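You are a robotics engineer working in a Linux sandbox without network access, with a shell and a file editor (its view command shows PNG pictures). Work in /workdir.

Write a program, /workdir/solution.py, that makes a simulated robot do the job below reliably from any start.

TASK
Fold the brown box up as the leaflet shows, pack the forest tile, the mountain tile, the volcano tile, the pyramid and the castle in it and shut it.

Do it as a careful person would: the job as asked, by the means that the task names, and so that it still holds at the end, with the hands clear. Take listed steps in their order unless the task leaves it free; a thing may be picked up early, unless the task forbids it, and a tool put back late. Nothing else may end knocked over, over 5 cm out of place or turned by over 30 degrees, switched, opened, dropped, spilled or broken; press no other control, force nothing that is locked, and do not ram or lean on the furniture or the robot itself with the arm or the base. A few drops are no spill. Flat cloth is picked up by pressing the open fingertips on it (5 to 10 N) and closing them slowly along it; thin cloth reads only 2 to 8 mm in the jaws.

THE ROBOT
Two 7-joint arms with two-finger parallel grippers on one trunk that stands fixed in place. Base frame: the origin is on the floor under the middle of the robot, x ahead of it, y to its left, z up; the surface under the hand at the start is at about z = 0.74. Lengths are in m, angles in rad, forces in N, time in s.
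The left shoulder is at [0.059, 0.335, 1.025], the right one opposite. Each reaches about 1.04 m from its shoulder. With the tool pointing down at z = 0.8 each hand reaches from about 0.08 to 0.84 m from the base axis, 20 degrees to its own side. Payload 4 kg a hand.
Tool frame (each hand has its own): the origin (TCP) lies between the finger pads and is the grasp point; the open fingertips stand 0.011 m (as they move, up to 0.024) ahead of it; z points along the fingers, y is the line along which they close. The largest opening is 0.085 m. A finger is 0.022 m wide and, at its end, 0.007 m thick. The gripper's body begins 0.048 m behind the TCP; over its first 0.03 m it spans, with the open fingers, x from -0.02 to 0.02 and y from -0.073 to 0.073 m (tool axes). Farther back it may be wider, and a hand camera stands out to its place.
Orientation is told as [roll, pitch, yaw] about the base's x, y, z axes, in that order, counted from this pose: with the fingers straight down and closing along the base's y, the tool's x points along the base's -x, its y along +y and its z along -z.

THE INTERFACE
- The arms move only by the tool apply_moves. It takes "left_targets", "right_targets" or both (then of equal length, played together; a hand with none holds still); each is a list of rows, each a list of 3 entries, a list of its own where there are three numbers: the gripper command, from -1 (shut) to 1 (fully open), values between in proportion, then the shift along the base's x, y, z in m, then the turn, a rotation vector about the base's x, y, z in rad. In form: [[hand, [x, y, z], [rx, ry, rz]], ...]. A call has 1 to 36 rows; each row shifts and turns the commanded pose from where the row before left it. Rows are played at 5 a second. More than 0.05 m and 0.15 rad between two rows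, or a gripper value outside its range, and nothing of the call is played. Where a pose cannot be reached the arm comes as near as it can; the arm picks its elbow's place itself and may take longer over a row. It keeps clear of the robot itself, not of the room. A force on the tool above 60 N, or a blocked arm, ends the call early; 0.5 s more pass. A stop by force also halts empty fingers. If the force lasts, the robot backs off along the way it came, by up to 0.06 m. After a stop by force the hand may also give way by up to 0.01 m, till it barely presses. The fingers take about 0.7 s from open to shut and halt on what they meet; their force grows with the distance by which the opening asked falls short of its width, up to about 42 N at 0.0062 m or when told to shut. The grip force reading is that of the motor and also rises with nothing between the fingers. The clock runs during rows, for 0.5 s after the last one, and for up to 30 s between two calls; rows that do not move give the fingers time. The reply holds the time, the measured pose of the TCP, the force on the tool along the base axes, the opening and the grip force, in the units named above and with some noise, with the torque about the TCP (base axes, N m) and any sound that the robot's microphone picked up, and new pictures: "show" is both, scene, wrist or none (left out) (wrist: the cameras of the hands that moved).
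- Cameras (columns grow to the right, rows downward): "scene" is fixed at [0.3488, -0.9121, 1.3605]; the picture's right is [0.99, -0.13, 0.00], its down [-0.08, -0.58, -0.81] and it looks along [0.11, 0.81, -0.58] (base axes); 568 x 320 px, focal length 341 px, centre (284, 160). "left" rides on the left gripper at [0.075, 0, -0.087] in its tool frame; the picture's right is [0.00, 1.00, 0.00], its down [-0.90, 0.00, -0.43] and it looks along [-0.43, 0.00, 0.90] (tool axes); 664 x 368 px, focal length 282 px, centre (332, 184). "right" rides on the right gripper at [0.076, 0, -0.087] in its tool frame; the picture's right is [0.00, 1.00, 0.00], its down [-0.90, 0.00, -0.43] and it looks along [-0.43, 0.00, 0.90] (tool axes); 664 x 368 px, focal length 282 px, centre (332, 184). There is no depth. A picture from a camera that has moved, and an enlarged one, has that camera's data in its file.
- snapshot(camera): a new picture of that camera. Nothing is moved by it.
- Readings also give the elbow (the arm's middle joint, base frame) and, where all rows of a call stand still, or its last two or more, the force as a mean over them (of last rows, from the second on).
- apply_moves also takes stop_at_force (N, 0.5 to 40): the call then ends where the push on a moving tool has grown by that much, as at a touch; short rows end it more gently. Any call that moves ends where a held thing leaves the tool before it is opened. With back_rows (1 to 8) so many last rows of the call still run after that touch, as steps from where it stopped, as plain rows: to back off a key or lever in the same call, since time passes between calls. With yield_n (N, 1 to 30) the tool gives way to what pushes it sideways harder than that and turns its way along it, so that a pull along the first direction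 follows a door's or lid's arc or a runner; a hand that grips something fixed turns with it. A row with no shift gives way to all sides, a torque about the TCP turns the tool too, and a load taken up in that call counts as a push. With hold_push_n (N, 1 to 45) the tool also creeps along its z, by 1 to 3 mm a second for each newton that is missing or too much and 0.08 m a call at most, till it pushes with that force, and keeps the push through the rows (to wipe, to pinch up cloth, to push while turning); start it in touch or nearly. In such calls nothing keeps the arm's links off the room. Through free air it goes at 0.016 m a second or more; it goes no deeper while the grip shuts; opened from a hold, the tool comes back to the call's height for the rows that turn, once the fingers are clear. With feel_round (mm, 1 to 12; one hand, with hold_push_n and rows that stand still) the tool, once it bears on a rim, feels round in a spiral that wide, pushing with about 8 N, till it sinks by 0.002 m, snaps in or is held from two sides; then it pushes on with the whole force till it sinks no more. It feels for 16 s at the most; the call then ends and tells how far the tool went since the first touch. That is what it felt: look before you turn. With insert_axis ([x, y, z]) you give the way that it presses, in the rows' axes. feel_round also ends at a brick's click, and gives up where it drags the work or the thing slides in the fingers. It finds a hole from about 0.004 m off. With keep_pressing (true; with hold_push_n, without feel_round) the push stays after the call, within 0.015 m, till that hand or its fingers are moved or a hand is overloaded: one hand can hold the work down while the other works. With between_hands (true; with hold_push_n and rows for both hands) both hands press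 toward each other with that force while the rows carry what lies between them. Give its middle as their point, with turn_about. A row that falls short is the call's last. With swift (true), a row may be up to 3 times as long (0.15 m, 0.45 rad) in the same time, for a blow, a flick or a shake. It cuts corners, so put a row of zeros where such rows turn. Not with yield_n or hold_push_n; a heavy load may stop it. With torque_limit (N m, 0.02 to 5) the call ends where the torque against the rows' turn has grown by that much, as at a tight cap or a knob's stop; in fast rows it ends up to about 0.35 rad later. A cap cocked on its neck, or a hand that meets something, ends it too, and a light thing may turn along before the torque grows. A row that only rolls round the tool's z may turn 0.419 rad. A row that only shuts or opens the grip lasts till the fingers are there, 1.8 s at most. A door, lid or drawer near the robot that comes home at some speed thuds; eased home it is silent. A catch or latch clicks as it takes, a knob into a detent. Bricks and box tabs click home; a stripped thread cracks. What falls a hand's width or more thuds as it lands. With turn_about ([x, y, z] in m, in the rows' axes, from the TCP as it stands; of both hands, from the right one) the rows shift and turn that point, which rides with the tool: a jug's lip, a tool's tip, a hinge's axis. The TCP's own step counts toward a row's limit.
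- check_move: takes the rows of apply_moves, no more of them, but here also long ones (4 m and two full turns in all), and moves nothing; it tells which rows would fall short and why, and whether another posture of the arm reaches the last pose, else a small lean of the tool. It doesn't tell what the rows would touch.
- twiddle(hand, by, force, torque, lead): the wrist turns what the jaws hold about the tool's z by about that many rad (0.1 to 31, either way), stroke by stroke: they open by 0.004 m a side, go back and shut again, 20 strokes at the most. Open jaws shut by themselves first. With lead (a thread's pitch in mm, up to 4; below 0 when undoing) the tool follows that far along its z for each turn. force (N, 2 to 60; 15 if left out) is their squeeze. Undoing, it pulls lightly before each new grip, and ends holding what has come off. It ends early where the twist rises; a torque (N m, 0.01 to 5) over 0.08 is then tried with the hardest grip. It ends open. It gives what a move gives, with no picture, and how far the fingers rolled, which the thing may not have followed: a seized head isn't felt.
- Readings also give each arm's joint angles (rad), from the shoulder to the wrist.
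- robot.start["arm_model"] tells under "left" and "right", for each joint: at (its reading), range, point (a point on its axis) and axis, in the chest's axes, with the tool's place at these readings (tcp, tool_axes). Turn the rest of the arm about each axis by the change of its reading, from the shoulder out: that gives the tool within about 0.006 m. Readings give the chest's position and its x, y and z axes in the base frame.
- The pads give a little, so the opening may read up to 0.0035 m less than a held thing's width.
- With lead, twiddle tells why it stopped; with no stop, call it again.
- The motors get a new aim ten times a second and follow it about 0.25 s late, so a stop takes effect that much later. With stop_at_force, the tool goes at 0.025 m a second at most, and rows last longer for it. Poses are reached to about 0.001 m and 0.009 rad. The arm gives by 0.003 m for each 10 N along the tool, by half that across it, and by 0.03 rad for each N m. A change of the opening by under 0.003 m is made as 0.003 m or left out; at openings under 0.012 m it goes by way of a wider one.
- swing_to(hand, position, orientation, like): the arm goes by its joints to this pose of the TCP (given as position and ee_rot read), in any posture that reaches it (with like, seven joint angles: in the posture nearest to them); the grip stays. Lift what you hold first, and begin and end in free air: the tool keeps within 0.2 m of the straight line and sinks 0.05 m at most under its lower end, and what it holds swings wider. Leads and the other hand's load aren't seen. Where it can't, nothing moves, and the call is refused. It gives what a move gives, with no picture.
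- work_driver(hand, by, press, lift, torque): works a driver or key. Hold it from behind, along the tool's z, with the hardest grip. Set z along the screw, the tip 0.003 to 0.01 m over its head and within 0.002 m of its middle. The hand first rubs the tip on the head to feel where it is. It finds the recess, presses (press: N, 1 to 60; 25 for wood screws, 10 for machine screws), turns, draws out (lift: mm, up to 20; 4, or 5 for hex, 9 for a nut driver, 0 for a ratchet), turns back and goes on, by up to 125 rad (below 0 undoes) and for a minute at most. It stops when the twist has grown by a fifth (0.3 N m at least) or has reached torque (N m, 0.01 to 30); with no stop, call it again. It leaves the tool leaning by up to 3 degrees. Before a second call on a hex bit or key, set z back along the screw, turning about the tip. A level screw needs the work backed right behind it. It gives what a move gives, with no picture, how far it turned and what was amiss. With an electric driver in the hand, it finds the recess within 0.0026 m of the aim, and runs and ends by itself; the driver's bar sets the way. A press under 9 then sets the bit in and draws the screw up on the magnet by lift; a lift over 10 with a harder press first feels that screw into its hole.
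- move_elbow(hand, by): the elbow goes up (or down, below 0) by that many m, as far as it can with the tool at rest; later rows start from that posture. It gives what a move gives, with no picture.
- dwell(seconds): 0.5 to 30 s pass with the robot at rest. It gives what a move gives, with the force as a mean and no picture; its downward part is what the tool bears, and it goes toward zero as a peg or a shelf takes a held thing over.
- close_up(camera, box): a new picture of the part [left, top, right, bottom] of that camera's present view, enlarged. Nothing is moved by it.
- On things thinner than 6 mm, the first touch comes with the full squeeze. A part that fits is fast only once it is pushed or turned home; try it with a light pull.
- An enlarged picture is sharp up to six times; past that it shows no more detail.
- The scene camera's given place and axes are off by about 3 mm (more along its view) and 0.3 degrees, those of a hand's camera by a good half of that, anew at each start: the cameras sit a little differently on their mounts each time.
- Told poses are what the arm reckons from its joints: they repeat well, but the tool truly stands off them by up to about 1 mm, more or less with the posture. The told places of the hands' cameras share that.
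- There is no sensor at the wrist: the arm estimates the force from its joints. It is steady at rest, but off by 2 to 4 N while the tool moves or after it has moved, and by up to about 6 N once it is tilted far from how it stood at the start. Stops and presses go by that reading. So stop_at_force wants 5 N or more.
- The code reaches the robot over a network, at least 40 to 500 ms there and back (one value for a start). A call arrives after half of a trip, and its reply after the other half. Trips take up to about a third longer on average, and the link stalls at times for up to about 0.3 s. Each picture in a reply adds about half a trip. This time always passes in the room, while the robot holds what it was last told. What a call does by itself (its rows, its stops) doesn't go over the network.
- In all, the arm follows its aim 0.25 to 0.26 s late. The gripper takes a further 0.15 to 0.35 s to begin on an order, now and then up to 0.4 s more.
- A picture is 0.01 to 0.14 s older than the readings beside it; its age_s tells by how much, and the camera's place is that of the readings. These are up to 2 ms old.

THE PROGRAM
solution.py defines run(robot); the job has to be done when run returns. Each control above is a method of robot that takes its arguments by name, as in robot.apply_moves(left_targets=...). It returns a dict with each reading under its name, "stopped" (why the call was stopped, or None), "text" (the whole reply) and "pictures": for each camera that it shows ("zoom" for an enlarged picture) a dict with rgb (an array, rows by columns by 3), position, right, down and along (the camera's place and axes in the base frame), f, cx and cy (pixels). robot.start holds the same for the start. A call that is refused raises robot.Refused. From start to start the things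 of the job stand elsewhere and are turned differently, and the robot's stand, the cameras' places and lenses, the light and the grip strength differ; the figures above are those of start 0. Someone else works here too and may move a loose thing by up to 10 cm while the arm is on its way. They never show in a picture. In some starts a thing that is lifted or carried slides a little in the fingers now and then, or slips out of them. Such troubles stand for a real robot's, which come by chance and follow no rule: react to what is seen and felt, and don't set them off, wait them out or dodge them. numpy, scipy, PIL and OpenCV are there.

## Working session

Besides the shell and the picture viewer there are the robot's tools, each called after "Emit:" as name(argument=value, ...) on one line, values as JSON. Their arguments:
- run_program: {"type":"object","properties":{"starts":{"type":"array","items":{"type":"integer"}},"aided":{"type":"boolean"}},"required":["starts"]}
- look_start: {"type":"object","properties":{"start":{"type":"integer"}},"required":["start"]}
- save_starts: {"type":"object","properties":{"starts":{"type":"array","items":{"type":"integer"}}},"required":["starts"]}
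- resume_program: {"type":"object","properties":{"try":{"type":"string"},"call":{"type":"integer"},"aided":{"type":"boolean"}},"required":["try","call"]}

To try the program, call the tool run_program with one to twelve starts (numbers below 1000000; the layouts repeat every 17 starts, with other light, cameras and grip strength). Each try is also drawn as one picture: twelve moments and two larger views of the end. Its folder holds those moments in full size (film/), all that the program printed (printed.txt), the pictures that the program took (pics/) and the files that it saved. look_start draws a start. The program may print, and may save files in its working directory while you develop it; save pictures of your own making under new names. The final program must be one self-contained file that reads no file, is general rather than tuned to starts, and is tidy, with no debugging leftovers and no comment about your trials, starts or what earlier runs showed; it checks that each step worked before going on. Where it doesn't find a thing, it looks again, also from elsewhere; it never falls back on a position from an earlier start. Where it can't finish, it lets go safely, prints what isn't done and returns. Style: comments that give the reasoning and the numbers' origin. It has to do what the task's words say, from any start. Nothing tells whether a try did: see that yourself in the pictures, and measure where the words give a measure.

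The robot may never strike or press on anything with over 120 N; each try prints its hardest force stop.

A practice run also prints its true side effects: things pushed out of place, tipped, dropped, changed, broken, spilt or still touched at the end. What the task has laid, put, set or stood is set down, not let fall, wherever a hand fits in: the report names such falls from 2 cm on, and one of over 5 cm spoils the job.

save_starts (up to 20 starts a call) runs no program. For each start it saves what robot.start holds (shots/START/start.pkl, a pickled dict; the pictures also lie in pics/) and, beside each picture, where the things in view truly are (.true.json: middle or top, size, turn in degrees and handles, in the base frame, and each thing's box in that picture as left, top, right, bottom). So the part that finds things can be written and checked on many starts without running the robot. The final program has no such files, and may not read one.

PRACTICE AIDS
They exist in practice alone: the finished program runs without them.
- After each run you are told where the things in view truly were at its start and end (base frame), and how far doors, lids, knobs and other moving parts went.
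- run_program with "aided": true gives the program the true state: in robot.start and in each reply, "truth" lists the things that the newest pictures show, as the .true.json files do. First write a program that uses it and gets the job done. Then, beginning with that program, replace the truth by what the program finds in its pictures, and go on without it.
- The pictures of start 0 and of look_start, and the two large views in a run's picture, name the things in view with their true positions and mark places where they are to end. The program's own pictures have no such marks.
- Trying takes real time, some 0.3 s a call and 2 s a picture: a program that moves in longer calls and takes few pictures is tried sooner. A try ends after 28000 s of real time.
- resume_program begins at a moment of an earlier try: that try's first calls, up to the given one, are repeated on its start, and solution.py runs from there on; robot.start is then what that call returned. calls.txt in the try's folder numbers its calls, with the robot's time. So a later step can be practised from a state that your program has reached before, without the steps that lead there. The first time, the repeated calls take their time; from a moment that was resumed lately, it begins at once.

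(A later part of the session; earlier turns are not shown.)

Emit:
run_program(starts=[206,207,208,209,210,211])

```text
start 206: the program ran to its end; ended at 793 s after 372 calls; force stops 0; side effects: none; picture: runs/082_start206/film.png
truly, at the start (base frame, m): brown box middle [0.391, -0.251, 0.741], turned -180.0 degrees; forest tile middle [0.584, 0.117, 0.756], turned -2.0 degrees; brown box inside top [0.391, -0.253, 0.743], turned -180.0 degrees; mountain tile middle [0.5, 0.12, 0.756], turned -2.0 degrees; volcano tile middle [0.415, 0.124, 0.756], turned -2.0 degrees; pyramid middle [0.541, 0.039, 0.756], turned -2.0 degrees; castle middle [0.451, 0.042, 0.756], turned -2.0 degrees; brown box left side middle [0.512, -0.251, 0.741], turned to 0.0 degrees (shut 90.0, open 0.0); brown box left front ear middle [0.512, -0.143, 0.741], turned to -0.0 degrees (shut 90.0, open 0.0); brown box left back ear middle [0.513, -0.357, 0.741], turned to 0.0 degrees (shut 90.0, open 0.0); brown box front wall middle [0.391, -0.145, 0.741], turned to -0.0 degrees (shut 90.0, open 0.0); brown box wall top middle [0.391, -0.117, 0.741], turned to -0.0 degrees (shut 90.0, open 0.0); brown box back wall middle [0.392, -0.358, 0.741], turned to -0.0 degrees (shut 90.0, open 0.0); tile board middle [0.498, 0.08, 0.743], turned 88.0 degrees; brown box inner wall middle [0.391, -0.09, 0.741], turned to 0.0 degrees (shut 90.0, open 0.0); box leaflet middle [0.765, -0.322, 0.873], turned -89.0 degrees
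truly, at the end (base frame, m): brown box middle [0.476, -0.178, 0.741], turned -175.0 degrees; brown box inside top [0.476, -0.179, 0.743], turned -175.0 degrees; brown box wall top middle [0.468, -0.099, 0.791], turned to 88.1 degrees (shut 90.0, open 0.0); brown box lid middle [0.476, -0.182, 0.787], turned to 92.2 degrees (shut 90.0, open 0.0); brown box inner wall middle [0.469, -0.103, 0.767], turned to 91.1 degrees (shut 90.0, open 0.0); brown box front wall middle [0.468, -0.096, 0.766], turned to 89.4 degrees (shut 90.0, open 0.0); brown box back wall middle [0.483, -0.259, 0.766], turned to 90.5 degrees (shut 90.0, open 0.0); brown box lid flap middle [0.469, -0.11, 0.764], turned to 98.1 degrees (shut 90.0, open 0.0); brown box right lid wing middle [0.383, -0.189, 0.768], turned to 87.8 degrees (shut 90.0, open 0.0); brown box right side middle [0.379, -0.187, 0.766], turned to 89.5 degrees (shut 90.0, open 0.0); brown box left lid wing middle [0.568, -0.171, 0.768], turned to 87.8 degrees (shut 90.0, open 0.0); brown box left side middle [0.572, -0.169, 0.766], turned to 89.5 degrees (shut 90.0, open 0.0); brown box left front ear middle [0.535, -0.093, 0.766], turned to 89.6 degrees (shut 90.0, open 0.0); box leaflet middle [0.765, -0.322, 0.873], turned -89.0 degrees; tile board middle [0.498, 0.08, 0.743], turned 88.0 degrees
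truly, parts that move: brown box left side turns from 90 (shut) to 0 (open) degrees: 0 at the start, 0 to 146.4 on the way, 89.5 at the end; brown box left front ear turns from 90 (shut) to 0 (open) degrees: -0 at the start, -27.9 to 148.7 on the way, 89.6 at the end; brown box left back ear turns from 90 (shut) to 0 (open) degrees: 0 at the start, -27.9 to 148.6 on the way, 90 at the end; brown box front wall turns from 90 (shut) to 0 (open) degrees: -0 at the start, -0.2 to 90.6 on the way, 89.4 at the end; brown box wall top turns from 90 (shut) to 0 (open) degrees: -0 at the start, -0.1 to 89.4 on the way, 88.1 at the end; brown box back wall turns from 90 (shut) to 0 (open) degrees: -0 at the start, -0.5 to 90.5 on the way, 90.5 at the end; brown box inner wall turns from 90 (shut) to 0 (open) degrees: 0 at the start, 0 to 131 on the way, 91.1 at the end; brown box left lid wing turns from 90 (shut) to 0 (open) degrees: 0 at the start, 0 to 93.5 on the way, 87.8 at the end
The box is folded, the five tiles are in it and the lid is shut.

start 207: the program ran to its end; ended at 37 s after 22 calls; force stops 0; side effects: none; picture: runs/082_start207/film.png
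truly, at the start (base frame, m): brown box middle [0.468, -0.114, 0.741], turned 145.0 degrees; forest tile middle [0.54, 0.227, 0.756], turned 10.0 degrees; brown box inside top [0.467, -0.115, 0.743], turned 145.0 degrees; mountain tile middle [0.457, 0.212, 0.756], turned 10.0 degrees; volcano tile middle [0.373, 0.197, 0.756], turned 10.0 degrees; pyramid middle [0.515, 0.141, 0.756], turned 10.0 degrees; castle middle [0.426, 0.125, 0.756], turned 10.0 degrees; tile board middle [0.464, 0.173, 0.743], turned 100.0 degrees; brown box front wall middle [0.528, -0.026, 0.741], turned to -0.0 degrees (shut 90.0, open 0.0); brown box right side middle [0.368, -0.045, 0.741], turned to 0.0 degrees (shut 90.0, open 0.0); brown box wall top middle [0.544, -0.003, 0.741], turned to -0.0 degrees (shut 90.0, open 0.0); brown box right front ear middle [0.429, 0.043, 0.741], turned to -0.0 degrees (shut 90.0, open 0.0); brown box inner wall middle [0.56, 0.019, 0.741], turned to -0.0 degrees (shut 90.0, open 0.0); brown box back wall middle [0.407, -0.201, 0.741], turned to -0.0 degrees (shut 90.0, open 0.0); brown box right back ear middle [0.308, -0.132, 0.741], turned to 0.0 degrees (shut 90.0, open 0.0); brown box left side middle [0.567, -0.183, 0.741], turned to 0.0 degrees (shut 90.0, open 0.0)
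truly, at the end (base frame, m): brown box middle [0.468, -0.114, 0.741], turned 145.0 degrees; forest tile middle [0.54, 0.227, 0.756], turned 10.0 degrees; brown box inside top [0.467, -0.115, 0.743], turned 145.0 degrees; mountain tile middle [0.457, 0.212, 0.756], turned 10.0 degrees; volcano tile middle [0.373, 0.197, 0.756], turned 10.0 degrees; pyramid middle [0.515, 0.141, 0.756], turned 10.0 degrees; castle middle [0.426, 0.125, 0.756], turned 10.0 degrees; brown box left back ear middle [0.507, -0.269, 0.741], turned to 0.0 degrees (shut 90.0, open 0.0); brown box right front ear middle [0.429, 0.043, 0.741], turned to -0.0 degrees (shut 90.0, open 0.0); brown box left lid wing middle [0.439, -0.35, 0.741], turned to 0.0 degrees (shut 90.0, open 0.0); tile board middle [0.464, 0.173, 0.743], turned 100.0 degrees; brown box inner wall middle [0.56, 0.019, 0.741], turned to -0.0 degrees (shut 90.0, open 0.0); brown box wall top middle [0.544, -0.003, 0.741], turned to -0.0 degrees (shut 90.0, open 0.0); brown box front wall middle [0.528, -0.026, 0.741], turned to -0.0 degrees (shut 90.0, open 0.0); brown box lid middle [0.35, -0.284, 0.741], turned to 0.0 degrees (shut 90.0, open 0.0); brown box back wall middle [0.407, -0.201, 0.741], turned to -0.0 degrees (shut 90.0, open 0.0)
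truly, parts that move: brown box front wall turns from 90 (shut) to 0 (open) degrees: -0 at the start, -0 to -0 on the way, -0 at the end; brown box right side turns from 90 (shut) to 0 (open) degrees: 0 at the start, 0 to 0 on the way, 0 at the end; brown box wall top turns from 90 (shut) to 0 (open) degrees: -0 at the start, -0 to -0 on the way, -0 at the end; brown box right front ear turns from 90 (shut) to 0 (open) degrees: -0 at the start, -0 to -0 on the way, -0 at the end; brown box inner wall turns from 90 (shut) to 0 (open) degrees: -0 at the start, -0 to -0 on the way, -0 at the end; brown box back wall turns from 90 (shut) to 0 (open) degrees: -0 at the start, -0 to -0 on the way, -0 at the end; brown box right back ear turns from 90 (shut) to 0 (open) degrees: 0 at the start, 0 to 0 on the way, 0 at the end; brown box left side turns from 90 (shut) to 0 (open) degrees: 0 at the start, 0 to 0 on the way, 0 at the end
Stopped: a hand did not get where it was sent. Not done: finding the blank, moving it to a free place, folding the sides, folding the ears, rolling the front wall over, moving the box nearer, creasing the wings and the flap, raising the back wall, packing the tiles, shutting the lid.

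start 208: the program ran to its end; ended at 1119 s after 486 calls; force stops 0; side effects: none; picture: runs/082_start208/film.png
truly, at the start (base frame, m): brown box middle [0.57, -0.207, 0.741], turned -157.0 degrees; forest tile middle [0.476, 0.101, 0.756], turned -178.0 degrees; brown box inside top [0.571, -0.209, 0.743], turned -157.0 degrees; mountain tile middle [0.561, 0.104, 0.756], turned -178.0 degrees; volcano tile middle [0.646, 0.107, 0.756], turned -178.0 degrees; pyramid middle [0.513, 0.183, 0.756], turned -178.0 degrees; castle middle [0.603, 0.186, 0.756], turned -178.0 degrees; brown box right side middle [0.459, -0.255, 0.741], turned to 0.0 degrees (shut 90.0, open 0.0); brown box front wall middle [0.529, -0.11, 0.741], turned to -0.0 degrees (shut 90.0, open 0.0); brown box right front ear middle [0.417, -0.156, 0.741], turned to -0.0 degrees (shut 90.0, open 0.0); brown box wall top middle [0.518, -0.084, 0.741], turned to -0.0 degrees (shut 90.0, open 0.0); brown box inner wall middle [0.507, -0.059, 0.741], turned to 0.0 degrees (shut 90.0, open 0.0); brown box back wall middle [0.612, -0.305, 0.741], turned to -0.0 degrees (shut 90.0, open 0.0); brown box right back ear middle [0.501, -0.352, 0.741], turned to 0.0 degrees (shut 90.0, open 0.0); brown box left side middle [0.682, -0.16, 0.741], turned to 0.0 degrees (shut 90.0, open 0.0); brown box left front ear middle [0.639, -0.061, 0.741], turned to -0.0 degrees (shut 90.0, open 0.0)
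truly, at the end (base frame, m): brown box middle [0.574, -0.082, 0.741], turned -177.0 degrees; brown box inside top [0.574, -0.084, 0.743], turned -177.0 degrees; brown box wall top middle [0.569, -0.004, 0.791], turned to 89.5 degrees (shut 90.0, open 0.0); brown box lid middle [0.574, -0.087, 0.787], turned to 92.1 degrees (shut 90.0, open 0.0); brown box inner wall middle [0.569, -0.008, 0.766], turned to 89.6 degrees (shut 90.0, open 0.0); brown box front wall middle [0.569, -0.001, 0.766], turned to 89.4 degrees (shut 90.0, open 0.0); brown box back wall middle [0.579, -0.163, 0.766], turned to 90.5 degrees (shut 90.0, open 0.0); brown box lid flap middle [0.57, -0.014, 0.764], turned to 97.1 degrees (shut 90.0, open 0.0); brown box right lid wing middle [0.481, -0.09, 0.768], turned to 87.8 degrees (shut 90.0, open 0.0); brown box right side middle [0.477, -0.088, 0.766], turned to 89.5 degrees (shut 90.0, open 0.0); brown box left lid wing middle [0.667, -0.079, 0.768], turned to 87.8 degrees (shut 90.0, open 0.0); brown box left side middle [0.67, -0.076, 0.766], turned to 89.5 degrees (shut 90.0, open 0.0); brown box left front ear middle [0.636, 0.0, 0.766], turned to 89.6 degrees (shut 90.0, open 0.0); tile board middle [0.556, 0.146, 0.743], turned -89.0 degrees; box leaflet middle [0.948, -0.196, 0.873], turned -87.0 degrees
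truly, parts that move: brown box right side turns from 90 (shut) to 0 (open) degrees: 0 at the start, 0 to 148.2 on the way, 89.5 at the end; brown box front wall turns from 90 (shut) to 0 (open) degrees: -0 at the start, -0.2 to 90.6 on the way, 89.4 at the end; brown box right front ear turns from 90 (shut) to 0 (open) degrees: -0 at the start, -34.9 to 147.3 on the way, 89.6 at the end; brown box wall top turns from 90 (shut) to 0 (open) degrees: -0 at the start, -0.1 to 91 on the way, 89.5 at the end; brown box inner wall turns from 90 (shut) to 0 (open) degrees: 0 at the start, 0 to 129 on the way, 89.6 at the end; brown box back wall turns from 90 (shut) to 0 (open) degrees: -0 at the start, -0.4 to 90.5 on the way, 90.5 at the end; brown box right back ear turns from 90 (shut) to 0 (open) degrees: 0 at the start, -34.8 to 148.2 on the way, 90 at the end; brown box left side turns from 90 (shut) to 0 (open) degrees: 0 at the start, 0 to 146.1 on the way, 89.5 at the end
The box is folded, the five tiles are in it and the lid is shut.

start 209: the program ran to its end; ended at 836 s after 381 calls; force stops 0; side effects: none; picture: runs/082_start209/film.png
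truly, at the start (base frame, m): brown box middle [0.58, -0.142, 0.741], turned -172.0 degrees; forest tile middle [0.545, 0.09, 0.756], turned 179.0 degrees; brown box inside top [0.58, -0.144, 0.743], turned -172.0 degrees; mountain tile middle [0.63, 0.089, 0.756], turned 179.0 degrees; volcano tile middle [0.715, 0.088, 0.756], turned 179.0 degrees; pyramid middle [0.586, 0.169, 0.756], turned 179.0 degrees; castle middle [0.676, 0.168, 0.756], turned 179.0 degrees; tile board middle [0.63, 0.129, 0.743], turned -91.0 degrees; brown box inner wall middle [0.558, 0.018, 0.741], turned to -0.0 degrees (shut 90.0, open 0.0); brown box right side middle [0.46, -0.158, 0.741], turned to 0.0 degrees (shut 90.0, open 0.0); brown box right back ear middle [0.474, -0.263, 0.741], turned to 0.0 degrees (shut 90.0, open 0.0); brown box wall top middle [0.562, -0.009, 0.741], turned to -0.0 degrees (shut 90.0, open 0.0); brown box right front ear middle [0.446, -0.052, 0.741], turned to -0.0 degrees (shut 90.0, open 0.0); brown box front wall middle [0.566, -0.037, 0.741], turned to -0.0 degrees (shut 90.0, open 0.0); brown box back wall middle [0.594, -0.247, 0.741], turned to -0.0 degrees (shut 90.0, open 0.0); brown box right lid wing middle [0.498, -0.365, 0.741], turned to 0.0 degrees (shut 90.0, open 0.0)
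truly, at the end (base frame, m): brown box middle [0.569, -0.086, 0.741], turned -178.0 degrees; brown box inside top [0.569, -0.088, 0.743], turned -178.0 degrees; brown box wall top middle [0.566, -0.007, 0.79], turned to 92.2 degrees (shut 90.0, open 0.0); brown box lid middle [0.569, -0.091, 0.787], turned to 92.2 degrees (shut 90.0, open 0.0); brown box inner wall middle [0.566, -0.011, 0.766], turned to 87.0 degrees (shut 90.0, open 0.0); brown box front wall middle [0.566, -0.004, 0.766], turned to 89.4 degrees (shut 90.0, open 0.0); brown box back wall middle [0.572, -0.167, 0.766], turned to 90.5 degrees (shut 90.0, open 0.0); brown box lid flap middle [0.566, -0.018, 0.764], turned to 98.2 degrees (shut 90.0, open 0.0); brown box right lid wing middle [0.476, -0.092, 0.768], turned to 87.8 degrees (shut 90.0, open 0.0); brown box right side middle [0.472, -0.09, 0.766], turned to 89.5 degrees (shut 90.0, open 0.0); brown box left lid wing middle [0.662, -0.085, 0.768], turned to 87.8 degrees (shut 90.0, open 0.0); brown box left side middle [0.666, -0.082, 0.766], turned to 89.5 degrees (shut 90.0, open 0.0); brown box left front ear middle [0.633, -0.005, 0.766], turned to 89.6 degrees (shut 90.0, open 0.0); brown box right back ear middle [0.503, -0.167, 0.766], turned to 90.0 degrees (shut 90.0, open 0.0); tile board middle [0.631, 0.129, 0.743], turned -91.0 degrees; box leaflet middle [0.958, -0.113, 0.873], turned -79.0 degrees
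truly, parts that move: brown box inner wall turns from 90 (shut) to 0 (open) degrees: -0 at the start, -0 to 128.9 on the way, 87 at the end; brown box right side turns from 90 (shut) to 0 (open) degrees: 0 at the start, 0 to 147.8 on the way, 89.5 at the end; brown box right back ear turns from 90 (shut) to 0 (open) degrees: 0 at the start, -32.8 to 148.1 on the way, 90 at the end; brown box wall top turns from 90 (shut) to 0 (open) degrees: -0 at the start, -0.2 to 93.7 on the way, 92.2 at the end; brown box right front ear turns from 90 (shut) to 0 (open) degrees: -0 at the start, -32.8 to 148.3 on the way, 89.6 at the end; brown box front wall turns from 90 (shut) to 0 (open) degrees: -0 at the start, -0.2 to 90.6 on the way, 89.4 at the end; brown box back wall turns from 90 (shut) to 0 (open) degrees: -0 at the start, -0.2 to 90.5 on the way, 90.5 at the end; brown box right lid wing turns from 90 (shut) to 0 (open) degrees: 0 at the start, 0 to 97.1 on the way, 87.8 at the end
The box is folded, the five tiles are in it and the lid is shut.

start 210: the program ran to its end; ended at 879 s after 371 calls; force stops 0; side effects: none; picture: runs/082_start210/film.png
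truly, at the start (base frame, m): brown box middle [0.465, -0.226, 0.741], turned -177.0 degrees; forest tile middle [0.509, 0.048, 0.756], turned 174.0 degrees; brown box inside top [0.465, -0.227, 0.743], turned -177.0 degrees; mountain tile middle [0.594, 0.039, 0.756], turned 174.0 degrees; volcano tile middle [0.679, 0.031, 0.756], turned 174.0 degrees; pyramid middle [0.558, 0.124, 0.756], turned 174.0 degrees; castle middle [0.647, 0.114, 0.756], turned 174.0 degrees; flannel middle [0.676, 0.3, 0.756], its own corners [[0.792, 0.35, 0.741], [0.728, 0.267, 0.741], [0.598, 0.231, 0.741], [0.602, 0.381, 0.741]], 33% lying open; tile board middle [0.598, 0.079, 0.743], turned -96.0 degrees; brown box front wall middle [0.459, -0.12, 0.741], turned to -0.0 degrees (shut 90.0, open 0.0); brown box wall top middle [0.458, -0.092, 0.741], turned to -0.0 degrees (shut 90.0, open 0.0); brown box inner wall middle [0.457, -0.064, 0.741], turned to 0.0 degrees (shut 90.0, open 0.0); brown box right front ear middle [0.339, -0.125, 0.741], turned to -0.0 degrees (shut 90.0, open 0.0); brown box right side middle [0.344, -0.232, 0.741], turned to 0.0 degrees (shut 90.0, open 0.0); brown box left front ear middle [0.58, -0.112, 0.741], turned to -0.0 degrees (shut 90.0, open 0.0); brown box left side middle [0.586, -0.219, 0.741], turned to 0.0 degrees (shut 90.0, open 0.0)
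truly, at the end (base frame, m): brown box middle [0.503, -0.143, 0.741], turned -177.0 degrees; brown box inside top [0.503, -0.145, 0.743], turned -177.0 degrees; brown box wall top middle [0.499, -0.065, 0.791], turned to 90.0 degrees (shut 90.0, open 0.0); brown box lid middle [0.503, -0.148, 0.787], turned to 92.0 degrees (shut 90.0, open 0.0); brown box inner wall middle [0.499, -0.069, 0.766], turned to 89.2 degrees (shut 90.0, open 0.0); brown box front wall middle [0.499, -0.061, 0.766], turned to 89.4 degrees (shut 90.0, open 0.0); brown box back wall middle [0.507, -0.224, 0.766], turned to 90.5 degrees (shut 90.0, open 0.0); brown box lid flap middle [0.499, -0.074, 0.764], turned to 93.4 degrees (shut 90.0, open 0.0); brown box right lid wing middle [0.411, -0.15, 0.768], turned to 87.8 degrees (shut 90.0, open 0.0); brown box right side middle [0.406, -0.148, 0.766], turned to 89.5 degrees (shut 90.0, open 0.0); brown box left lid wing middle [0.596, -0.14, 0.768], turned to 87.8 degrees (shut 90.0, open 0.0); brown box left side middle [0.6, -0.138, 0.766], turned to 89.5 degrees (shut 90.0, open 0.0); brown box left front ear middle [0.566, -0.061, 0.766], turned to 89.6 degrees (shut 90.0, open 0.0); brown box right back ear middle [0.438, -0.225, 0.766], turned to 90.0 degrees (shut 90.0, open 0.0); box leaflet middle [0.822, -0.316, 0.873], turned -94.0 degrees; tile board middle [0.6, 0.078, 0.743], turned -96.0 degrees
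truly, parts that move: brown box front wall turns from 90 (shut) to 0 (open) degrees: -0 at the start, -0.2 to 90.6 on the way, 89.4 at the end; brown box wall top turns from 90 (shut) to 0 (open) degrees: -0 at the start, -0.1 to 91.2 on the way, 90 at the end; brown box inner wall turns from 90 (shut) to 0 (open) degrees: 0 at the start, 0 to 127.2 on the way, 89.2 at the end; brown box right front ear turns from 90 (shut) to 0 (open) degrees: -0 at the start, -27.9 to 148.3 on the way, 89.6 at the end; brown box right side turns from 90 (shut) to 0 (open) degrees: 0 at the start, 0 to 146.7 on the way, 89.5 at the end; brown box left front ear turns from 90 (shut) to 0 (open) degrees: -0 at the start, -26.8 to 148.3 on the way, 89.6 at the end; brown box left side turns from 90 (shut) to 0 (open) degrees: 0 at the start, 0 to 145.7 on the way, 89.5 at the end; brown box back wall turns from 90 (shut) to 0 (open) degrees: -0 at the start, -1.1 to 90.5 on the way, 90.5 at the end
The box is folded, the five tiles are in it and the lid is shut.

start 211: the program ran to its end; ended at 778 s after 380 calls; force stops 0; side effects: none; picture: runs/082_start211/film.png
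truly, at the start (base frame, m): brown box middle [0.572, -0.273, 0.741], turned -171.0 degrees; forest tile middle [0.789, 0.134, 0.756], turned 0.0 degrees; brown box inside top [0.572, -0.274, 0.743], turned -171.0 degrees; mountain tile middle [0.704, 0.135, 0.756], turned 0.0 degrees; volcano tile middle [0.619, 0.135, 0.756], turned 0.0 degrees; pyramid middle [0.748, 0.054, 0.756], turned 0.0 degrees; castle middle [0.658, 0.055, 0.756], turned 0.0 degrees; brown box right side middle [0.452, -0.291, 0.741], turned to 0.0 degrees (shut 90.0, open 0.0); brown box right front ear middle [0.436, -0.185, 0.741], turned to -0.0 degrees (shut 90.0, open 0.0); brown box right back ear middle [0.468, -0.396, 0.741], turned to 0.0 degrees (shut 90.0, open 0.0); tile board middle [0.703, 0.095, 0.743], turned 90.0 degrees; brown box front wall middle [0.556, -0.168, 0.741], turned to -0.0 degrees (shut 90.0, open 0.0); brown box back wall middle [0.588, -0.378, 0.741], turned to -0.0 degrees (shut 90.0, open 0.0); brown box wall top middle [0.551, -0.14, 0.741], turned to -0.0 degrees (shut 90.0, open 0.0); brown box inner wall middle [0.547, -0.113, 0.741], turned to 0.0 degrees (shut 90.0, open 0.0); brown box right lid wing middle [0.494, -0.497, 0.741], turned to 0.0 degrees (shut 90.0, open 0.0)
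truly, at the end (base frame, m): brown box middle [0.564, -0.089, 0.741], turned -177.0 degrees; brown box inside top [0.564, -0.091, 0.743], turned -177.0 degrees; brown box wall top middle [0.56, -0.011, 0.79], turned to 92.6 degrees (shut 90.0, open 0.0); brown box lid middle [0.564, -0.094, 0.787], turned to 92.1 degrees (shut 90.0, open 0.0); brown box inner wall middle [0.56, -0.014, 0.766], turned to 86.5 degrees (shut 90.0, open 0.0); brown box front wall middle [0.56, -0.007, 0.766], turned to 89.4 degrees (shut 90.0, open 0.0); brown box lid flap middle [0.56, -0.02, 0.764], turned to 95.7 degrees (shut 90.0, open 0.0); brown box back wall middle [0.567, -0.17, 0.766], turned to 90.5 degrees (shut 90.0, open 0.0); brown box right lid wing middle [0.471, -0.096, 0.768], turned to 87.8 degrees (shut 90.0, open 0.0); brown box right side middle [0.467, -0.093, 0.766], turned to 89.5 degrees (shut 90.0, open 0.0); brown box left lid wing middle [0.656, -0.087, 0.768], turned to 87.8 degrees (shut 90.0, open 0.0); brown box left side middle [0.66, -0.084, 0.766], turned to 89.5 degrees (shut 90.0, open 0.0); brown box left front ear middle [0.627, -0.007, 0.766], turned to 89.6 degrees (shut 90.0, open 0.0); brown box right back ear middle [0.498, -0.17, 0.766], turned to 90.0 degrees (shut 90.0, open 0.0); tile board middle [0.704, 0.094, 0.743], turned 90.0 degrees; box leaflet middle [0.92, -0.299, 0.873], turned -98.0 degrees
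truly, parts that move: brown box right side turns from 90 (shut) to 0 (open) degrees: 0 at the start, 0 to 149.9 on the way, 89.5 at the end; brown box right front ear turns from 90 (shut) to 0 (open) degrees: -0 at the start, -41.7 to 148.8 on the way, 89.6 at the end; brown box right back ear turns from 90 (shut) to 0 (open) degrees: 0 at the start, -41.7 to 148.1 on the way, 90 at the end; brown box front wall turns from 90 (shut) to 0 (open) degrees: -0 at the start, -0.2 to 90.6 on the way, 89.4 at the end; brown box back wall turns from 90 (shut) to 0 (open) degrees: -0 at the start, -0.5 to 90.5 on the way, 90.5 at the end; brown box wall top turns from 90 (shut) to 0 (open) degrees: -0 at the start, -0.1 to 94.6 on the way, 92.6 at the end; brown box inner wall turns from 90 (shut) to 0 (open) degrees: 0 at the start, 0 to 131.6 on the way, 86.5 at the end; brown box right lid wing turns from 90 (shut) to 0 (open) degrees: 0 at the start, 0 to 93.4 on the way, 87.8 at the end
The box is folded, the five tiles are in it and the lid is shut.
```

```bash
cd /workdir; ls; ls runs | tail -20; cat src/c_room.py
```

```text
L
__pycache__
b.sh
dev
fitc.py
lay.py
m.sh
mk.py
mont.py
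ortho.py
pics
runs
shots
solution.py
src
start0
077_start133
077_start134
077_start135
078_start143
078_start147
078_start149
079_start200
079_start201
079_start202
079_start203
079_start204
079_start205
080_start200
081_start200
082_start206
082_start207
082_start208
082_start209
082_start210
082_start211
# ---------------------------------------------------------------------------------------------
# Finding the blank, and a place on the table where there is room to fold it

GOOD_FIT = 0.6      # share of the outline; the rest may lie against the board or the floor


class Room:
    """A map of the bare table: how far each place lies from the nearest thing or edge."""
    CELL = 5
    CORNER = np.array([100, -900])

    def __init__(self, views, box):
        x, y = np.meshgrid(np.arange(100, 1100, self.CELL), np.arange(-900, 600, self.CELL))
        ground = np.dstack([x, y, np.full(x.shape, TABLE)])
        bare = np.any([sample(self._bare(view, box), view.project(ground)) > 0.5 for view in views], 0)
        # Grey floor can pass for table here and there, so the near edge is taken as a line.
        rows = np.flatnonzero(bare.any(1) & (y[:, 0] < 0))
        slope, edge = siegelslopes(x[rows, bare[rows].argmax(1)], y[rows, 0])
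        top = (x >= edge + slope * y).astype(np.uint8)
        blank = filled(x.shape, [self._cells(slab) for slab in box.slabs()])
        free = cv2.morphologyEx(bare.astype(np.uint8) | blank, cv2.MORPH_CLOSE, np.ones((5, 5)))
        self.to_things = self._distance(free | (1 - top))
        self.to_anything = self._distance(free & top)

    @staticmethod
    def _bare(view, box):
        """The smooth grey patches next to the card; shadows are too soft to break them up."""
        light = np.log(cv2.GaussianBlur(view.rgb[..., 1], (0, 0), 1.5))
        smooth = (np.hypot(*np.gradient(light)) < 0.025) & (view.card < -0.5)
        count, labels = cv2.connectedComponents(cv2.erode(smooth.astype(np.uint8), np.ones((3, 3))))
        rim = (cv2.dilate(view.covered(box.slabs()), np.ones((25, 25))) > 0) & (labels > 0)
        shares = np.bincount(labels[rim], minlength=count)
        if not shares.any():
            return np.zeros(view.shape, np.float32)
        # The leaflet is brighter and warmer than the table, the robot's stand darker.
        table = labels == np.argmax(np.bincount(labels.ravel()) * (shares > 0))
        keep = [k for k in np.flatnonzero(shares > 60)
                if abs(np.median(light[rim & (labels == k)]) - np.median(light[rim & table])) < 0.25
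                and abs(view.brown[labels == k].mean() - view.brown[table].mean()) < 0.04]
        return cv2.dilate(np.isin(labels, keep).astype(np.float32), np.ones((5, 5)))

    def _cells(self, points):
        return (points[..., :2] - self.CORNER) / self.CELL

    def _distance(self, free):
        inside, outside = (cv2.distanceTransform(m, cv2.DIST_L2, 5) for m in (free, 1 - free))
        return (inside - outside) * self.CELL

    def best_place(self, box, area, poses):
        """The place where an area around the box is free and the hands reach all their poses.

        `area` is an outline in the box frame; poses(box) lists (hand, pose) at the ends of reach.
        """
        rim = np.vstack([np.linspace(a, b, 12) for a, b in zip(area, area[1:] + area[:1])])
        rim = np.vstack([rim, rim[::3] * 0.7, rim[::3] * 0.35])
        x, y = np.meshgrid(np.arange(350, 700, 5.0), np.arange(-400, 50, 5.0))
        shifts = np.c_[x.ravel(), y.ravel(), np.zeros(x.size)]
        best = (-np.inf,)
        for yaw in range(-15, 16, 3):
            here = box.placed(0, 0, yaw)
            points = shifts[:, None] + here.world(np.c_[rim, np.zeros(len(rim))])
            room = sample(self.to_anything, self._cells(points), -100).min(1)
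            reach = np.min([reach_margin(hand, shifts + q.wrist) for hand, q in poses(here)], 0)
            # The scarcer of the two counts most; where both are ample, stay square and near.
            score = (np.minimum(np.minimum(room + 10, reach), 25)
                     + 0.2 * (np.minimum(room, 25) + np.minimum(reach, 45)) - 0.15 * abs(yaw)
                     - 0.005 * np.hypot(x - box.x, y - box.y).ravel())
            k = np.argmax(score)
            if score[k] > best[0]:
                best = score[k], box.placed(*shifts[k, :2], yaw), room[k], reach[k]
        if best[2] < -20 or best[3] < -5:
            raise Trouble("there is no room for the box within reach")
        return best[1]

    def path(self, box, goal):
        """Small steps from one place to another that brush the things around as little as can be."""
        start = np.array([box.x, box.y, box.yaw])
        change = np.array([goal.x - box.x, goal.y - box.y, wrap(goal.yaw - box.yaw)])
        corners = box.local(np.vstack(box.slabs()))

        def steps(shift, turned, back):
            via = start + change * [shift, shift, turned] + [0, -back, 0]
            return [box.placed(*place) for a, b in ((start, via), (via, start + change))
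                    for place in np.linspace(a, b, 2 + int(np.max(abs(b - a) / [10, 10, 2])))[1:]]

        def brush(path):
            points = np.array([step.world(corners) for step in path])
            return max(5 - sample(self.to_things, self._cells(points), 100).min(1)[2:].min(initial=5), 0)

        paths = [steps(*way) for way in itertools.product((0.5, 1, 0), (0.5, 0, 1), (0, 30))]
        return min(paths, key=lambda path: brush(path) + 0.03 * len(path))


class Job:
    """The rig, what is known of the box and the room, and the ways to look at and hold the box."""

    def __init__(self, robot):
        self.rig = Rig(robot)
        self.mounts = {hand: np.zeros(6) for hand in HANDS}
        self.box = self.room = None
        self.seen = None                # the last views of the box, and how well it fitted them
        self.unsure = None              # how to look at what has been bent and not seen since
        self.holds = {}                 # hand: the spot on which it holds the card down
        self.tiles = {}                 # name: where the tile was last seen
        self.packed = {}                # name: the tile's slot
        self.sighting = np.zeros(2)     # what to add to the box's place as seen from beside it

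    def view(self, hand):
        balls = np.vstack([arm_balls(self.rig, h, whole=h != hand) for h in HANDS])
        picture = self.rig.robot.snapshot(camera=hand)["pictures"][hand]
        return View(picture, hand, self.mounts[hand], balls)

    def stand(self, poses):
        """Bring the hands to these poses, crossing no lower than they are to end."""
        rig = self.rig
        ways = {hand: rig.over(hand, q, q.tip[2] - TABLE) for hand, q in poses.items()
                if not q.same(rig.aim[hand])}
        if ways:
            rig.travel(ways, rest=1)

    def views_from(self, poses):
        self.stand(poses)
        return [self.view(hand) for hand in poses]

    def look(self, poses, loose=None, choices=({},)):
        """Find the box anew from these poses, or from higher up. Returns how far it had moved.

        `choices` are guesses at hinges that may stand anywhere; `loose` is as in fit_box.
        """
        for rise in (0, 70, 140):
            views = self.views_from({hand: q.moved(rise * UP) for hand, q in poses.items()})
            box, found = locate_box(views, self.box, loose or {}, choices)
            if found > GOOD_FIT:
                moved, self.box, self.seen = box.apart(self.box), box, (views, found)
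                return moved
        raise Trouble("the box is not to be seen")

    def expect(self, watch, loose, choices):
        """Note, before bending anything, how to see what came of it: a mishap may come between."""
        self.unsure = watch, loose, choices

    def check(self):
        """See what came of the last bend."""
        if self.unsure:
            watch, loose, choices = self.unsure
            self.look(watch(self.box), loose, choices)
            self.unsure = None

    def lift(self, hand, height=110):
        """Straight up, slowly at first: the arm is still bent if it has been pressing."""
        q = self.rig.aim[hand]
        self.holds.pop(hand, None)
        if q.tip[2] - TABLE < height:
            clear = min(max(self.rig.pose(hand).tip[2] - TABLE + 12, 15), height)
            self.rig.move({hand: q.at_height(clear)}, step=10, rest=0)
            self.rig.travel({hand: q.at_height(height)})
        self.rig.straighten(hand)

    def hold(self, hand, spot, force, watch):
        """Bear on the card at spot(box), while the other hand sees from watch(box) that it is there."""
        rig = self.rig
        if self.holds.get(hand) is spot:
            return
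        for other in set(self.holds) - {hand}:
            self.lift(other)
        for _ in range(4):
            self.stand(watch(self.box))
            self.lift(hand, 90)
            rig.travel({hand: rig.over(hand, spot(self.box).at_height(75), 100)})
            rig.raise_elbow(hand)
            if self.look(watch(self.box)) > 10:
                continue
            if not rig.move({hand: spot(self.box).moved(10 * UP)}, step=20, rest=0, stop_at_force=12):
                rig.press({hand: spot(self.box)}, force)
                if self.look(watch(self.box)) < 7:
                    self.holds[hand] = spot
                    return
        raise Trouble("the box could not be held")


def floor_spot(box):
    """The left hand on the front of the floor, leaning out of the right hand's way."""
    return box.pose([15, 58, CARD], 90, (0, 35), 0, (0, 11))


def over_blank(box):
    """Both cameras over the blank, one on each end."""
    return {"left": floor_spot(box).at_height(130), "right": box.pose([0, -205, 130], -270, (0, -10))}


def from_front(box):
    """The left camera over the front wall, looking back along the box."""
    return {"left": box.pose([0, 110, 150], 270)}


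def find_blank(job):
    """Find the blank, map the table and measure how the hand cameras sit on their mounts.

    A camera that sits off its place sees the blank shifted one way from one side and the other way
    from the other, so each hand looks from both sides, and from high and low.
    """
    table = Frame(0, 0, 0)
    for shift in ([0, 0, 0], [40, -80, 20], [-40, 60, 20]):
        def high(left, left_yaw, right, right_yaw):
            return {"left": table.pose(np.add(left, shift), left_yaw, opening=85),
                    "right": table.pose(np.add(right, shift), right_yaw, opening=85)}

        views = job.views_from(high([450, 110, 320], 0, [480, -240, 320], -90))
        views += job.views_from(high([470, 100, 320], 90, [590, -380, 320], -180))
        views += job.views_from(high([470, 60, 320], 270, [490, -380, 320], -270))
        box = search_box(views, Box(500, -150, 0), 340, range(-180, 180, 6))
        box, found = fit_box(views, box, {})
        if found < GOOD_FIT - 0.2:
            continue
        views += job.views_from(from_front(box))
        views += job.views_from(over_blank(box))
        # Each arm stands a millimetre or so off its reckoning, so each is fitted by itself.
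        fits = [fit_box([v for v in views if v.hand == hand], box, dict.fromkeys(HINGES, 0.3), job.mounts)
                for hand in HANDS]
        if min(found for _, found in fits) > GOOD_FIT:
            box = fits[1][0]
            job.box, job.room = box, Room(views, box)
            return
    raise Trouble("the blank was not found")


def tail_spot(box, lean=0):
    """The right hand on the lid's flap, at the blank's back end."""
    return box.pose([0, -305, CARD], -270, (lean, 0), 0, (7 * np.sign(lean), 0))


def drag(job, area, poses, head_spot):
    """Drag the card to where `area` is free and `poses` are in reach, a fingertip on each end."""
    rig, goal = job.rig, job.room.best_place(job.box, area, poses)
    for _ in range(6):
        if job.box.apart(goal) < 9:
            return
        if job.look(over_blank(job.box)) > 10:
            continue
        # Near its shoulder the right hand has to lean away from it.
        lean = np.interp(job.box.world([0, -305, 0])[0], [300, 420], [15, 0])
        path = [{"left": head_spot(box), "right": tail_spot(box, lean)}
                for box in [job.box] + job.room.path(job.box, goal)]
        rig.travel({hand: q.at_height(70) for hand, q in path[0].items()})
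        rig.press(path[0], 9)
        # The pads grip the card (0.6) better than the card the table (0.4), but bend the arms
        # back by 4 mm in doing so.
        ways = {}
        for hand in HANDS:
            way = [step[hand].moved(rig.aim[hand].p - path[0][hand].p) for step in path[1:]]
            ahead = way[-1].p - rig.aim[hand].p
            ways[hand] = way + [way[-1].moved(4 * ahead / max(np.linalg.norm(ahead), 4))]
        rig.move(ways)
        job.box = job.box.placed(goal.x, goal.y, goal.yaw)
        job.look(over_blank(job.box))
    if job.box.apart(goal) > 25:
        raise Trouble("the box could not be moved to a free place")
```

```bash
cd /workdir; cat src/a_rig.py
```

```text
"""Fold the tile box from its flat blank, pack the five tiles and shut the lid.

Lengths are in mm, angles in degrees and forces in N; only Rig and View deal in the robot's units.
The box frame has its origin on the table under the middle of the box's floor: u runs across the
box (+u is the side far from the robot), v toward the front wall, z up.

Creased card springs back to 0.5 to 0.6 of the angle it was bent to. So panels that have to stand
by themselves (sides, ears, flap) are bent far past square, while the lid's wings are bent only to
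square: their spring against the side walls is all that keeps the lid shut.
"""
import itertools
import re

import cv2
import numpy as np
from scipy.spatial.transform import Rotation
from scipy.stats import siegelslopes

DEG = np.pi / 180
TABLE = 740.0
UP = np.array([0.0, 0.0, 1.0])
HANDS = ("left", "right")
FINGERS_DOWN = np.diag([-1.0, 1.0, -1.0])
SHOULDER = {"left": np.array([59.0, 335, 1025]), "right": np.array([59.0, -335, 1025])}
WRIST = 310.0               # from the TCP back to the wrist's centre (arm_model)
WRIST_RANGE = (255, 720)    # from the shoulder, with the elbow folded and almost straight


class Trouble(Exception):
    """A step that could not be done; the text says which."""


def sin(a):
    return np.sin(a * DEG)


def cos(a):
    return np.cos(a * DEG)


def turn(vector):
    """Rotation matrix of a rotation vector in degrees."""
    return Rotation.from_rotvec(np.asarray(vector, float) * DEG).as_matrix()


def about_z(a):
    return np.array([[cos(a), -sin(a), 0], [sin(a), cos(a), 0], [0, 0, 1]])


def wrap(a, period=360):
    return (a + period / 2) % period - period / 2


def finger_length(opening):
    """How far the fingertips stand ahead of the TCP: 24 mm shut, 11 mm open, on an arc between."""
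    return np.interp(opening, [0, 20, 40, 60, 85], [24, 23.7, 22, 18.7, 11])


class Pose:
    """A hand's TCP, its yaw, the way its wrist leans (x, y) and its opening.

    Yaw is kept wound rather than wrapped, so that the last joint never has to pass its stop: the
    left hand works between 0 and 330, the right one between 0 and -330.
    """

    def __init__(self, p, yaw, lean=(0, 0), opening=0):
        self.p = np.array(p, float)
        self.yaw = yaw
        self.lean = np.array(lean, float)
        self.opening = opening
        self.R = turn([-self.lean[1], self.lean[0], 0]) @ about_z(yaw) @ FINGERS_DOWN

    @property
    def tip(self):
        return self.p + self.R[:, 2] * finger_length(self.opening)

    @property
    def wrist(self):
        return self.p - self.R[:, 2] * WRIST

    def toward(self, other, t):
        return Pose(self.p + (other.p - self.p) * t, self.yaw + (other.yaw - self.yaw) * t,
                    self.lean + (other.lean - self.lean) * t, other.opening)

    def same(self, other):
        return (np.linalg.norm(self.p - other.p) < 3 and np.linalg.norm(self.R - other.R) < 0.02
                and self.opening == other.opening)

    def moved(self, shift):
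        return Pose(self.p + shift, self.yaw, self.lean, self.opening)

    def opened(self, opening):
        return Pose(self.p, self.yaw, self.lean, opening)

    def at_height(self, z):
        """The same pose with the fingertips z above the table."""
        return self.moved(UP * (TABLE + z - self.tip[2]))


def reach_margin(hand, wrist):
    """How far a wrist place (or an array of them) lies inside the arm's range."""
    d = np.linalg.norm(wrist - SHOULDER[hand], axis=-1)
    return np.minimum(d - WRIST_RANGE[0], WRIST_RANGE[1] - d)


class Frame:
    """A place and a heading on the table."""

    def __init__(self, x, y, yaw):
        self.x, self.y, self.yaw = x, y, yaw

    @property
    def R(self):
        return about_z(self.yaw)

    def world(self, p):
        return np.asarray(p, float) @ self.R.T + [self.x, self.y, TABLE]

    def local(self, p):
        return (np.asarray(p, float) - [self.x, self.y, TABLE]) @ self.R

    def pose(self, p, yaw, lean=(0, 0), opening=0, spot=(0, 0)):
        """The pose that puts a spot of the fingertips at p.

        The spot is told from the middle between the tips, along u and v as they lie on the hand
        before it leans. A finger's end is 22 mm wide and 7 mm thick.
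        """
        q = Pose([0, 0, 0], yaw + self.yaw, self.R[:2, :2] @ lean, opening)
        in_tool = (about_z(yaw) @ FINGERS_DOWN).T @ [*spot, 0] + UP * finger_length(opening)
        return q.moved(self.world(p) - q.R @ in_tool)


class Rig:
    """The two arms. Rows are relative, so the commanded pose of each hand is tracked in `aim`."""

    def __init__(self, robot):
        self.robot = robot
        self.reply = robot.start
        self.model = robot.start["arm_model"]
        self.clicks = 0
        self.aim = {}
        for hand, sense in zip(HANDS, (1, -1)):
            q = self.pose(hand, sense * (180 - self.reply[hand + "_joint angles"][6] / DEG))
            self.aim[hand] = q.opened(min(q.opening, 85))

    def pose(self, hand, near=None):
        """The measured pose, with its yaw wound like the commanded one."""
        near = self.aim[hand].yaw if near is None else near
        R = Rotation.from_euler("xyz", self.reply[hand + "_ee_rot"]).as_matrix()
        flat = max(np.hypot(R[0, 2], R[1, 2]), 1e-9)
        lean = R[:2, 2] / flat * np.arctan2(flat, R[2, 2]) / DEG
        upright = turn([lean[1], -lean[0], 0]) @ R
        yaw = near + wrap(np.arctan2(upright[1, 0], upright[0, 0]) / DEG - near)
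        return Pose(np.array(self.reply[hand + "_position"]) * 1000, yaw, lean, self.width(hand))

    def width(self, hand):
        return self.reply[hand + "_gripper_width"] * 1000

    def force(self, hand):
        return np.array(self.reply[hand + "_ft_force"])

    def adopt(self, hand):
        """Take the measured pose as the commanded one, as the robot does when it ends a call."""
        self.aim[hand] = self.pose(hand).opened(self.aim[hand].opening)

    def dwell(self, seconds):
        self.reply = self.robot.dwell(seconds=seconds)

    def _rows(self, hand, way, step):
        poses, last = [], self.aim[hand]
        for q in [way] if isinstance(way, Pose) else way:
            angle = np.hypot(q.yaw - last.yaw, np.linalg.norm(q.lean - last.lean))
            # 7.5 degrees a row stays under the limit of 0.15 rad when turn and lean add up.
            n = max(1, int(np.ceil(max(np.linalg.norm(q.p - last.p) / step, angle / 7.5) - 1e-6)))
            poses += [last.toward(q, (k + 1) / n) for k in range(n)]
            last = q
        return poses

    def move(self, ways, step=40, rest=1, carrying=False, **limits):
        """Lead each hand of `ways` through its pose or list of poses, `step` mm a row at most.

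        Returns why the robot ended the move early, or None.
        """
        plan = {hand: self._rows(hand, way, step) for hand, way in ways.items()}
        count = max(len(poses) for poses in plan.values()) + rest
        for poses in plan.values():
            poses += poses[-1:] * (count - len(poses))
        for first in range(0, count, 36):
            targets = {}
            for hand, poses in plan.items():
                chain = [self.aim[hand]] + poses[first:first + 36]
                targets[hand + "_targets"] = [
                    [float(np.clip(b.opening / 42.5 - 1, -1, 1)), ((b.p - a.p) / 1000).tolist(),
                     Rotation.from_matrix(b.R @ a.R.T).as_rotvec().tolist()]
                    for a, b in zip(chain, chain[1:])]
                self.aim[hand] = chain[-1]
            self.reply = self.robot.apply_moves(**targets, **limits, show="none")
            self.clicks += self.reply["text"].count("click")
            stopped = self.reply["stopped"] or ""
            if stopped or (limits and "out of reach" in self.reply["text"]):
                row = re.search(r"row (\d+)", stopped)
                at = min(first + (int(row.group(1)) if row else 36), count) - 1
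                for hand, poses in plan.items():
                    self.aim[hand] = poses[at]
                    self.adopt(hand)
                for hand in set(HANDS) - set(plan):
                    self._press_on(hand)
                if carrying or "left the tool" not in stopped:
                    return stopped or "out of reach"
                # Card that slides off the fingers, as it is meant to, reads as a lost load.
                return self.move({hand: poses[at:] for hand, poses in plan.items()}, step, 0, **limits)
        return None

    def _press_on(self, hand):
        """A stop takes the push out of both arms: give it back to one that was holding the card."""
        wanted = self.aim[hand]
        bent = np.linalg.norm(self.pose(hand).p - wanted.p)
        if bent > 5 and np.linalg.norm(self.force(hand)) < 0.4 * bent:
            self.adopt(hand)
            self.move({hand: wanted}, step=6)

    def travel(self, ways, step=40, rest=0):
        """A move that ends in free air, where the hand has to arrive as told."""
        goals = {hand: way if isinstance(way, Pose) else way[-1] for hand, way in ways.items()}
        for _ in range(3):
            stopped = self.move(ways, step, rest)
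            if stopped:
                raise Trouble("a hand ran into something: " + stopped)
            misses = {hand: np.linalg.norm(self.pose(hand).p - q.p) for hand, q in goals.items()}
            ways = {hand: goals[hand] for hand in goals if misses[hand] > 2.5}
            if not ways:
                return
            if max(np.linalg.norm(self.force(hand)) for hand in ways) > 14:
                raise Trouble("a hand is caught on something")
            for hand in ways:
                self.adopt(hand)
        if max(misses.values()) > 15:
            raise Trouble("a hand did not get where it was sent")

    def raise_elbow(self, hand):
        """As the hand leans toward its shoulder the elbow follows, and the wrist gets straight."""
        if self.reply[hand + "_joint angles"][5] < 30 * DEG:
            self.reply = self.robot.move_elbow(hand=hand, by=0.15)

    def straighten(self, hand):
        """Stand a hand upright by its joints, if the wrist is all but straight.

        From there rows can take joint 6 through zero, after which the arm throws its elbow about.
        """
        joints, q = self.reply[hand + "_joint angles"], self.aim[hand]
        if joints[5] < 14 * DEG:
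            goal = Pose((q.p + q.wrist) / 2, q.yaw, opening=q.opening).at_height(q.tip[2] - TABLE + 30)
            try:
                self.reply = self.robot.swing_to(
                    hand=hand, position=(goal.p / 1000).tolist(),
                    orientation=Rotation.from_matrix(goal.R @ FINGERS_DOWN).as_euler("xyz").tolist(),
                    like=[*joints[:4], 0, 0.7, float(np.clip(joints[4] + joints[6], -3, 3))])
            except self.robot.Refused:
                return      # the other arm is in the way, and rows will have to do
            self.adopt(hand)

    def over(self, hand, goal, height):
        """The way to `goal` that crosses with the fingertips at least `height` above the table."""
        def lifted(q):
            return q.at_height(max(height, q.tip[2] - TABLE))
        return [lifted(self.aim[hand]), lifted(goal), goal]

    def give(self, hand):
        """Compliance of the fingertips in mm per N.

        Measured by pressing on the table: 1200 N m/rad in the four big joints, 700 in the wrist,
        and the stated give of 0.15 mm/N across the tool and nearly twice that along it.
        """
        model, angles = self.model[hand], self.reply[hand + "_joint angles"]
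        points = np.array(model["point"] + [model["tcp"]])
        axes = np.array(model["axis"])
        for i in range(7):
            R = turn(axes[i] * (angles[i] - model["at"][i]) / DEG)
            points[i + 1:] = (points[i + 1:] - points[i]) @ R.T + points[i]
            axes[i + 1:] = axes[i + 1:] @ R.T
        along = self.aim[hand].R[:, 2]
        J = np.cross(axes, points[7] + along * 0.02 - points[:7]).T
        joints = 1000 * (J / ([1200] * 4 + [700] * 3)) @ J.T
        return joints + 0.15 * np.eye(3) + 0.13 * np.outer(along, along)

    @staticmethod
    def loaded(q, force, give):
        """The aim that leaves the tool at q while `force` acts on it; 2 mm is the joints' slack."""
        return q.moved(-give @ force - 2 * UP)

    def press(self, spots, force):
        """Come down from just above and bear on each hand's spot with `force`, straight down."""
        self.travel({hand: q.moved(10 * UP) for hand, q in spots.items()}, rest=1)
        free = {hand: self.force(hand) for hand in spots}
        give = {hand: self.give(hand) for hand in spots}
        # An arm that is bent by more than 33 mm counts as blocked, and is let off.
        most = {hand: 31 / np.linalg.norm(give[hand] @ UP) for hand in spots}
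        load = {hand: min(force, 30, most[hand]) for hand in spots}
        ways = {hand: [q] for hand, q in spots.items()}
        for _ in range(4):
            self.move({hand: way + [self.loaded(spots[hand], UP * load[hand], give[hand])]
                       for hand, way in ways.items()}, step=6)
            felt = {hand: (self.force(hand) - free[hand])[2] for hand in spots}
            more = {hand: min(force - felt[hand], most[hand] - load[hand]) for hand in spots}
            if max(map(abs, more.values())) < 3:
                break
            for hand in spots:
                ways[hand], load[hand] = [], load[hand] + more[hand]
        if min(felt.values()) < force / 2:
            raise Trouble("the card could not be held down")

    def bend(self, hand, q, limit=24):
        """Make up for the arm's give until the tool really stands at q, or pushes with `limit`."""
        for _ in range(2):
            miss = q.p - self.pose(hand).p
            if np.linalg.norm(miss) < 0.8 or np.linalg.norm(self.force(hand)) > limit:
                return
            self.move({hand: self.aim[hand].moved(miss)}, step=4)
```

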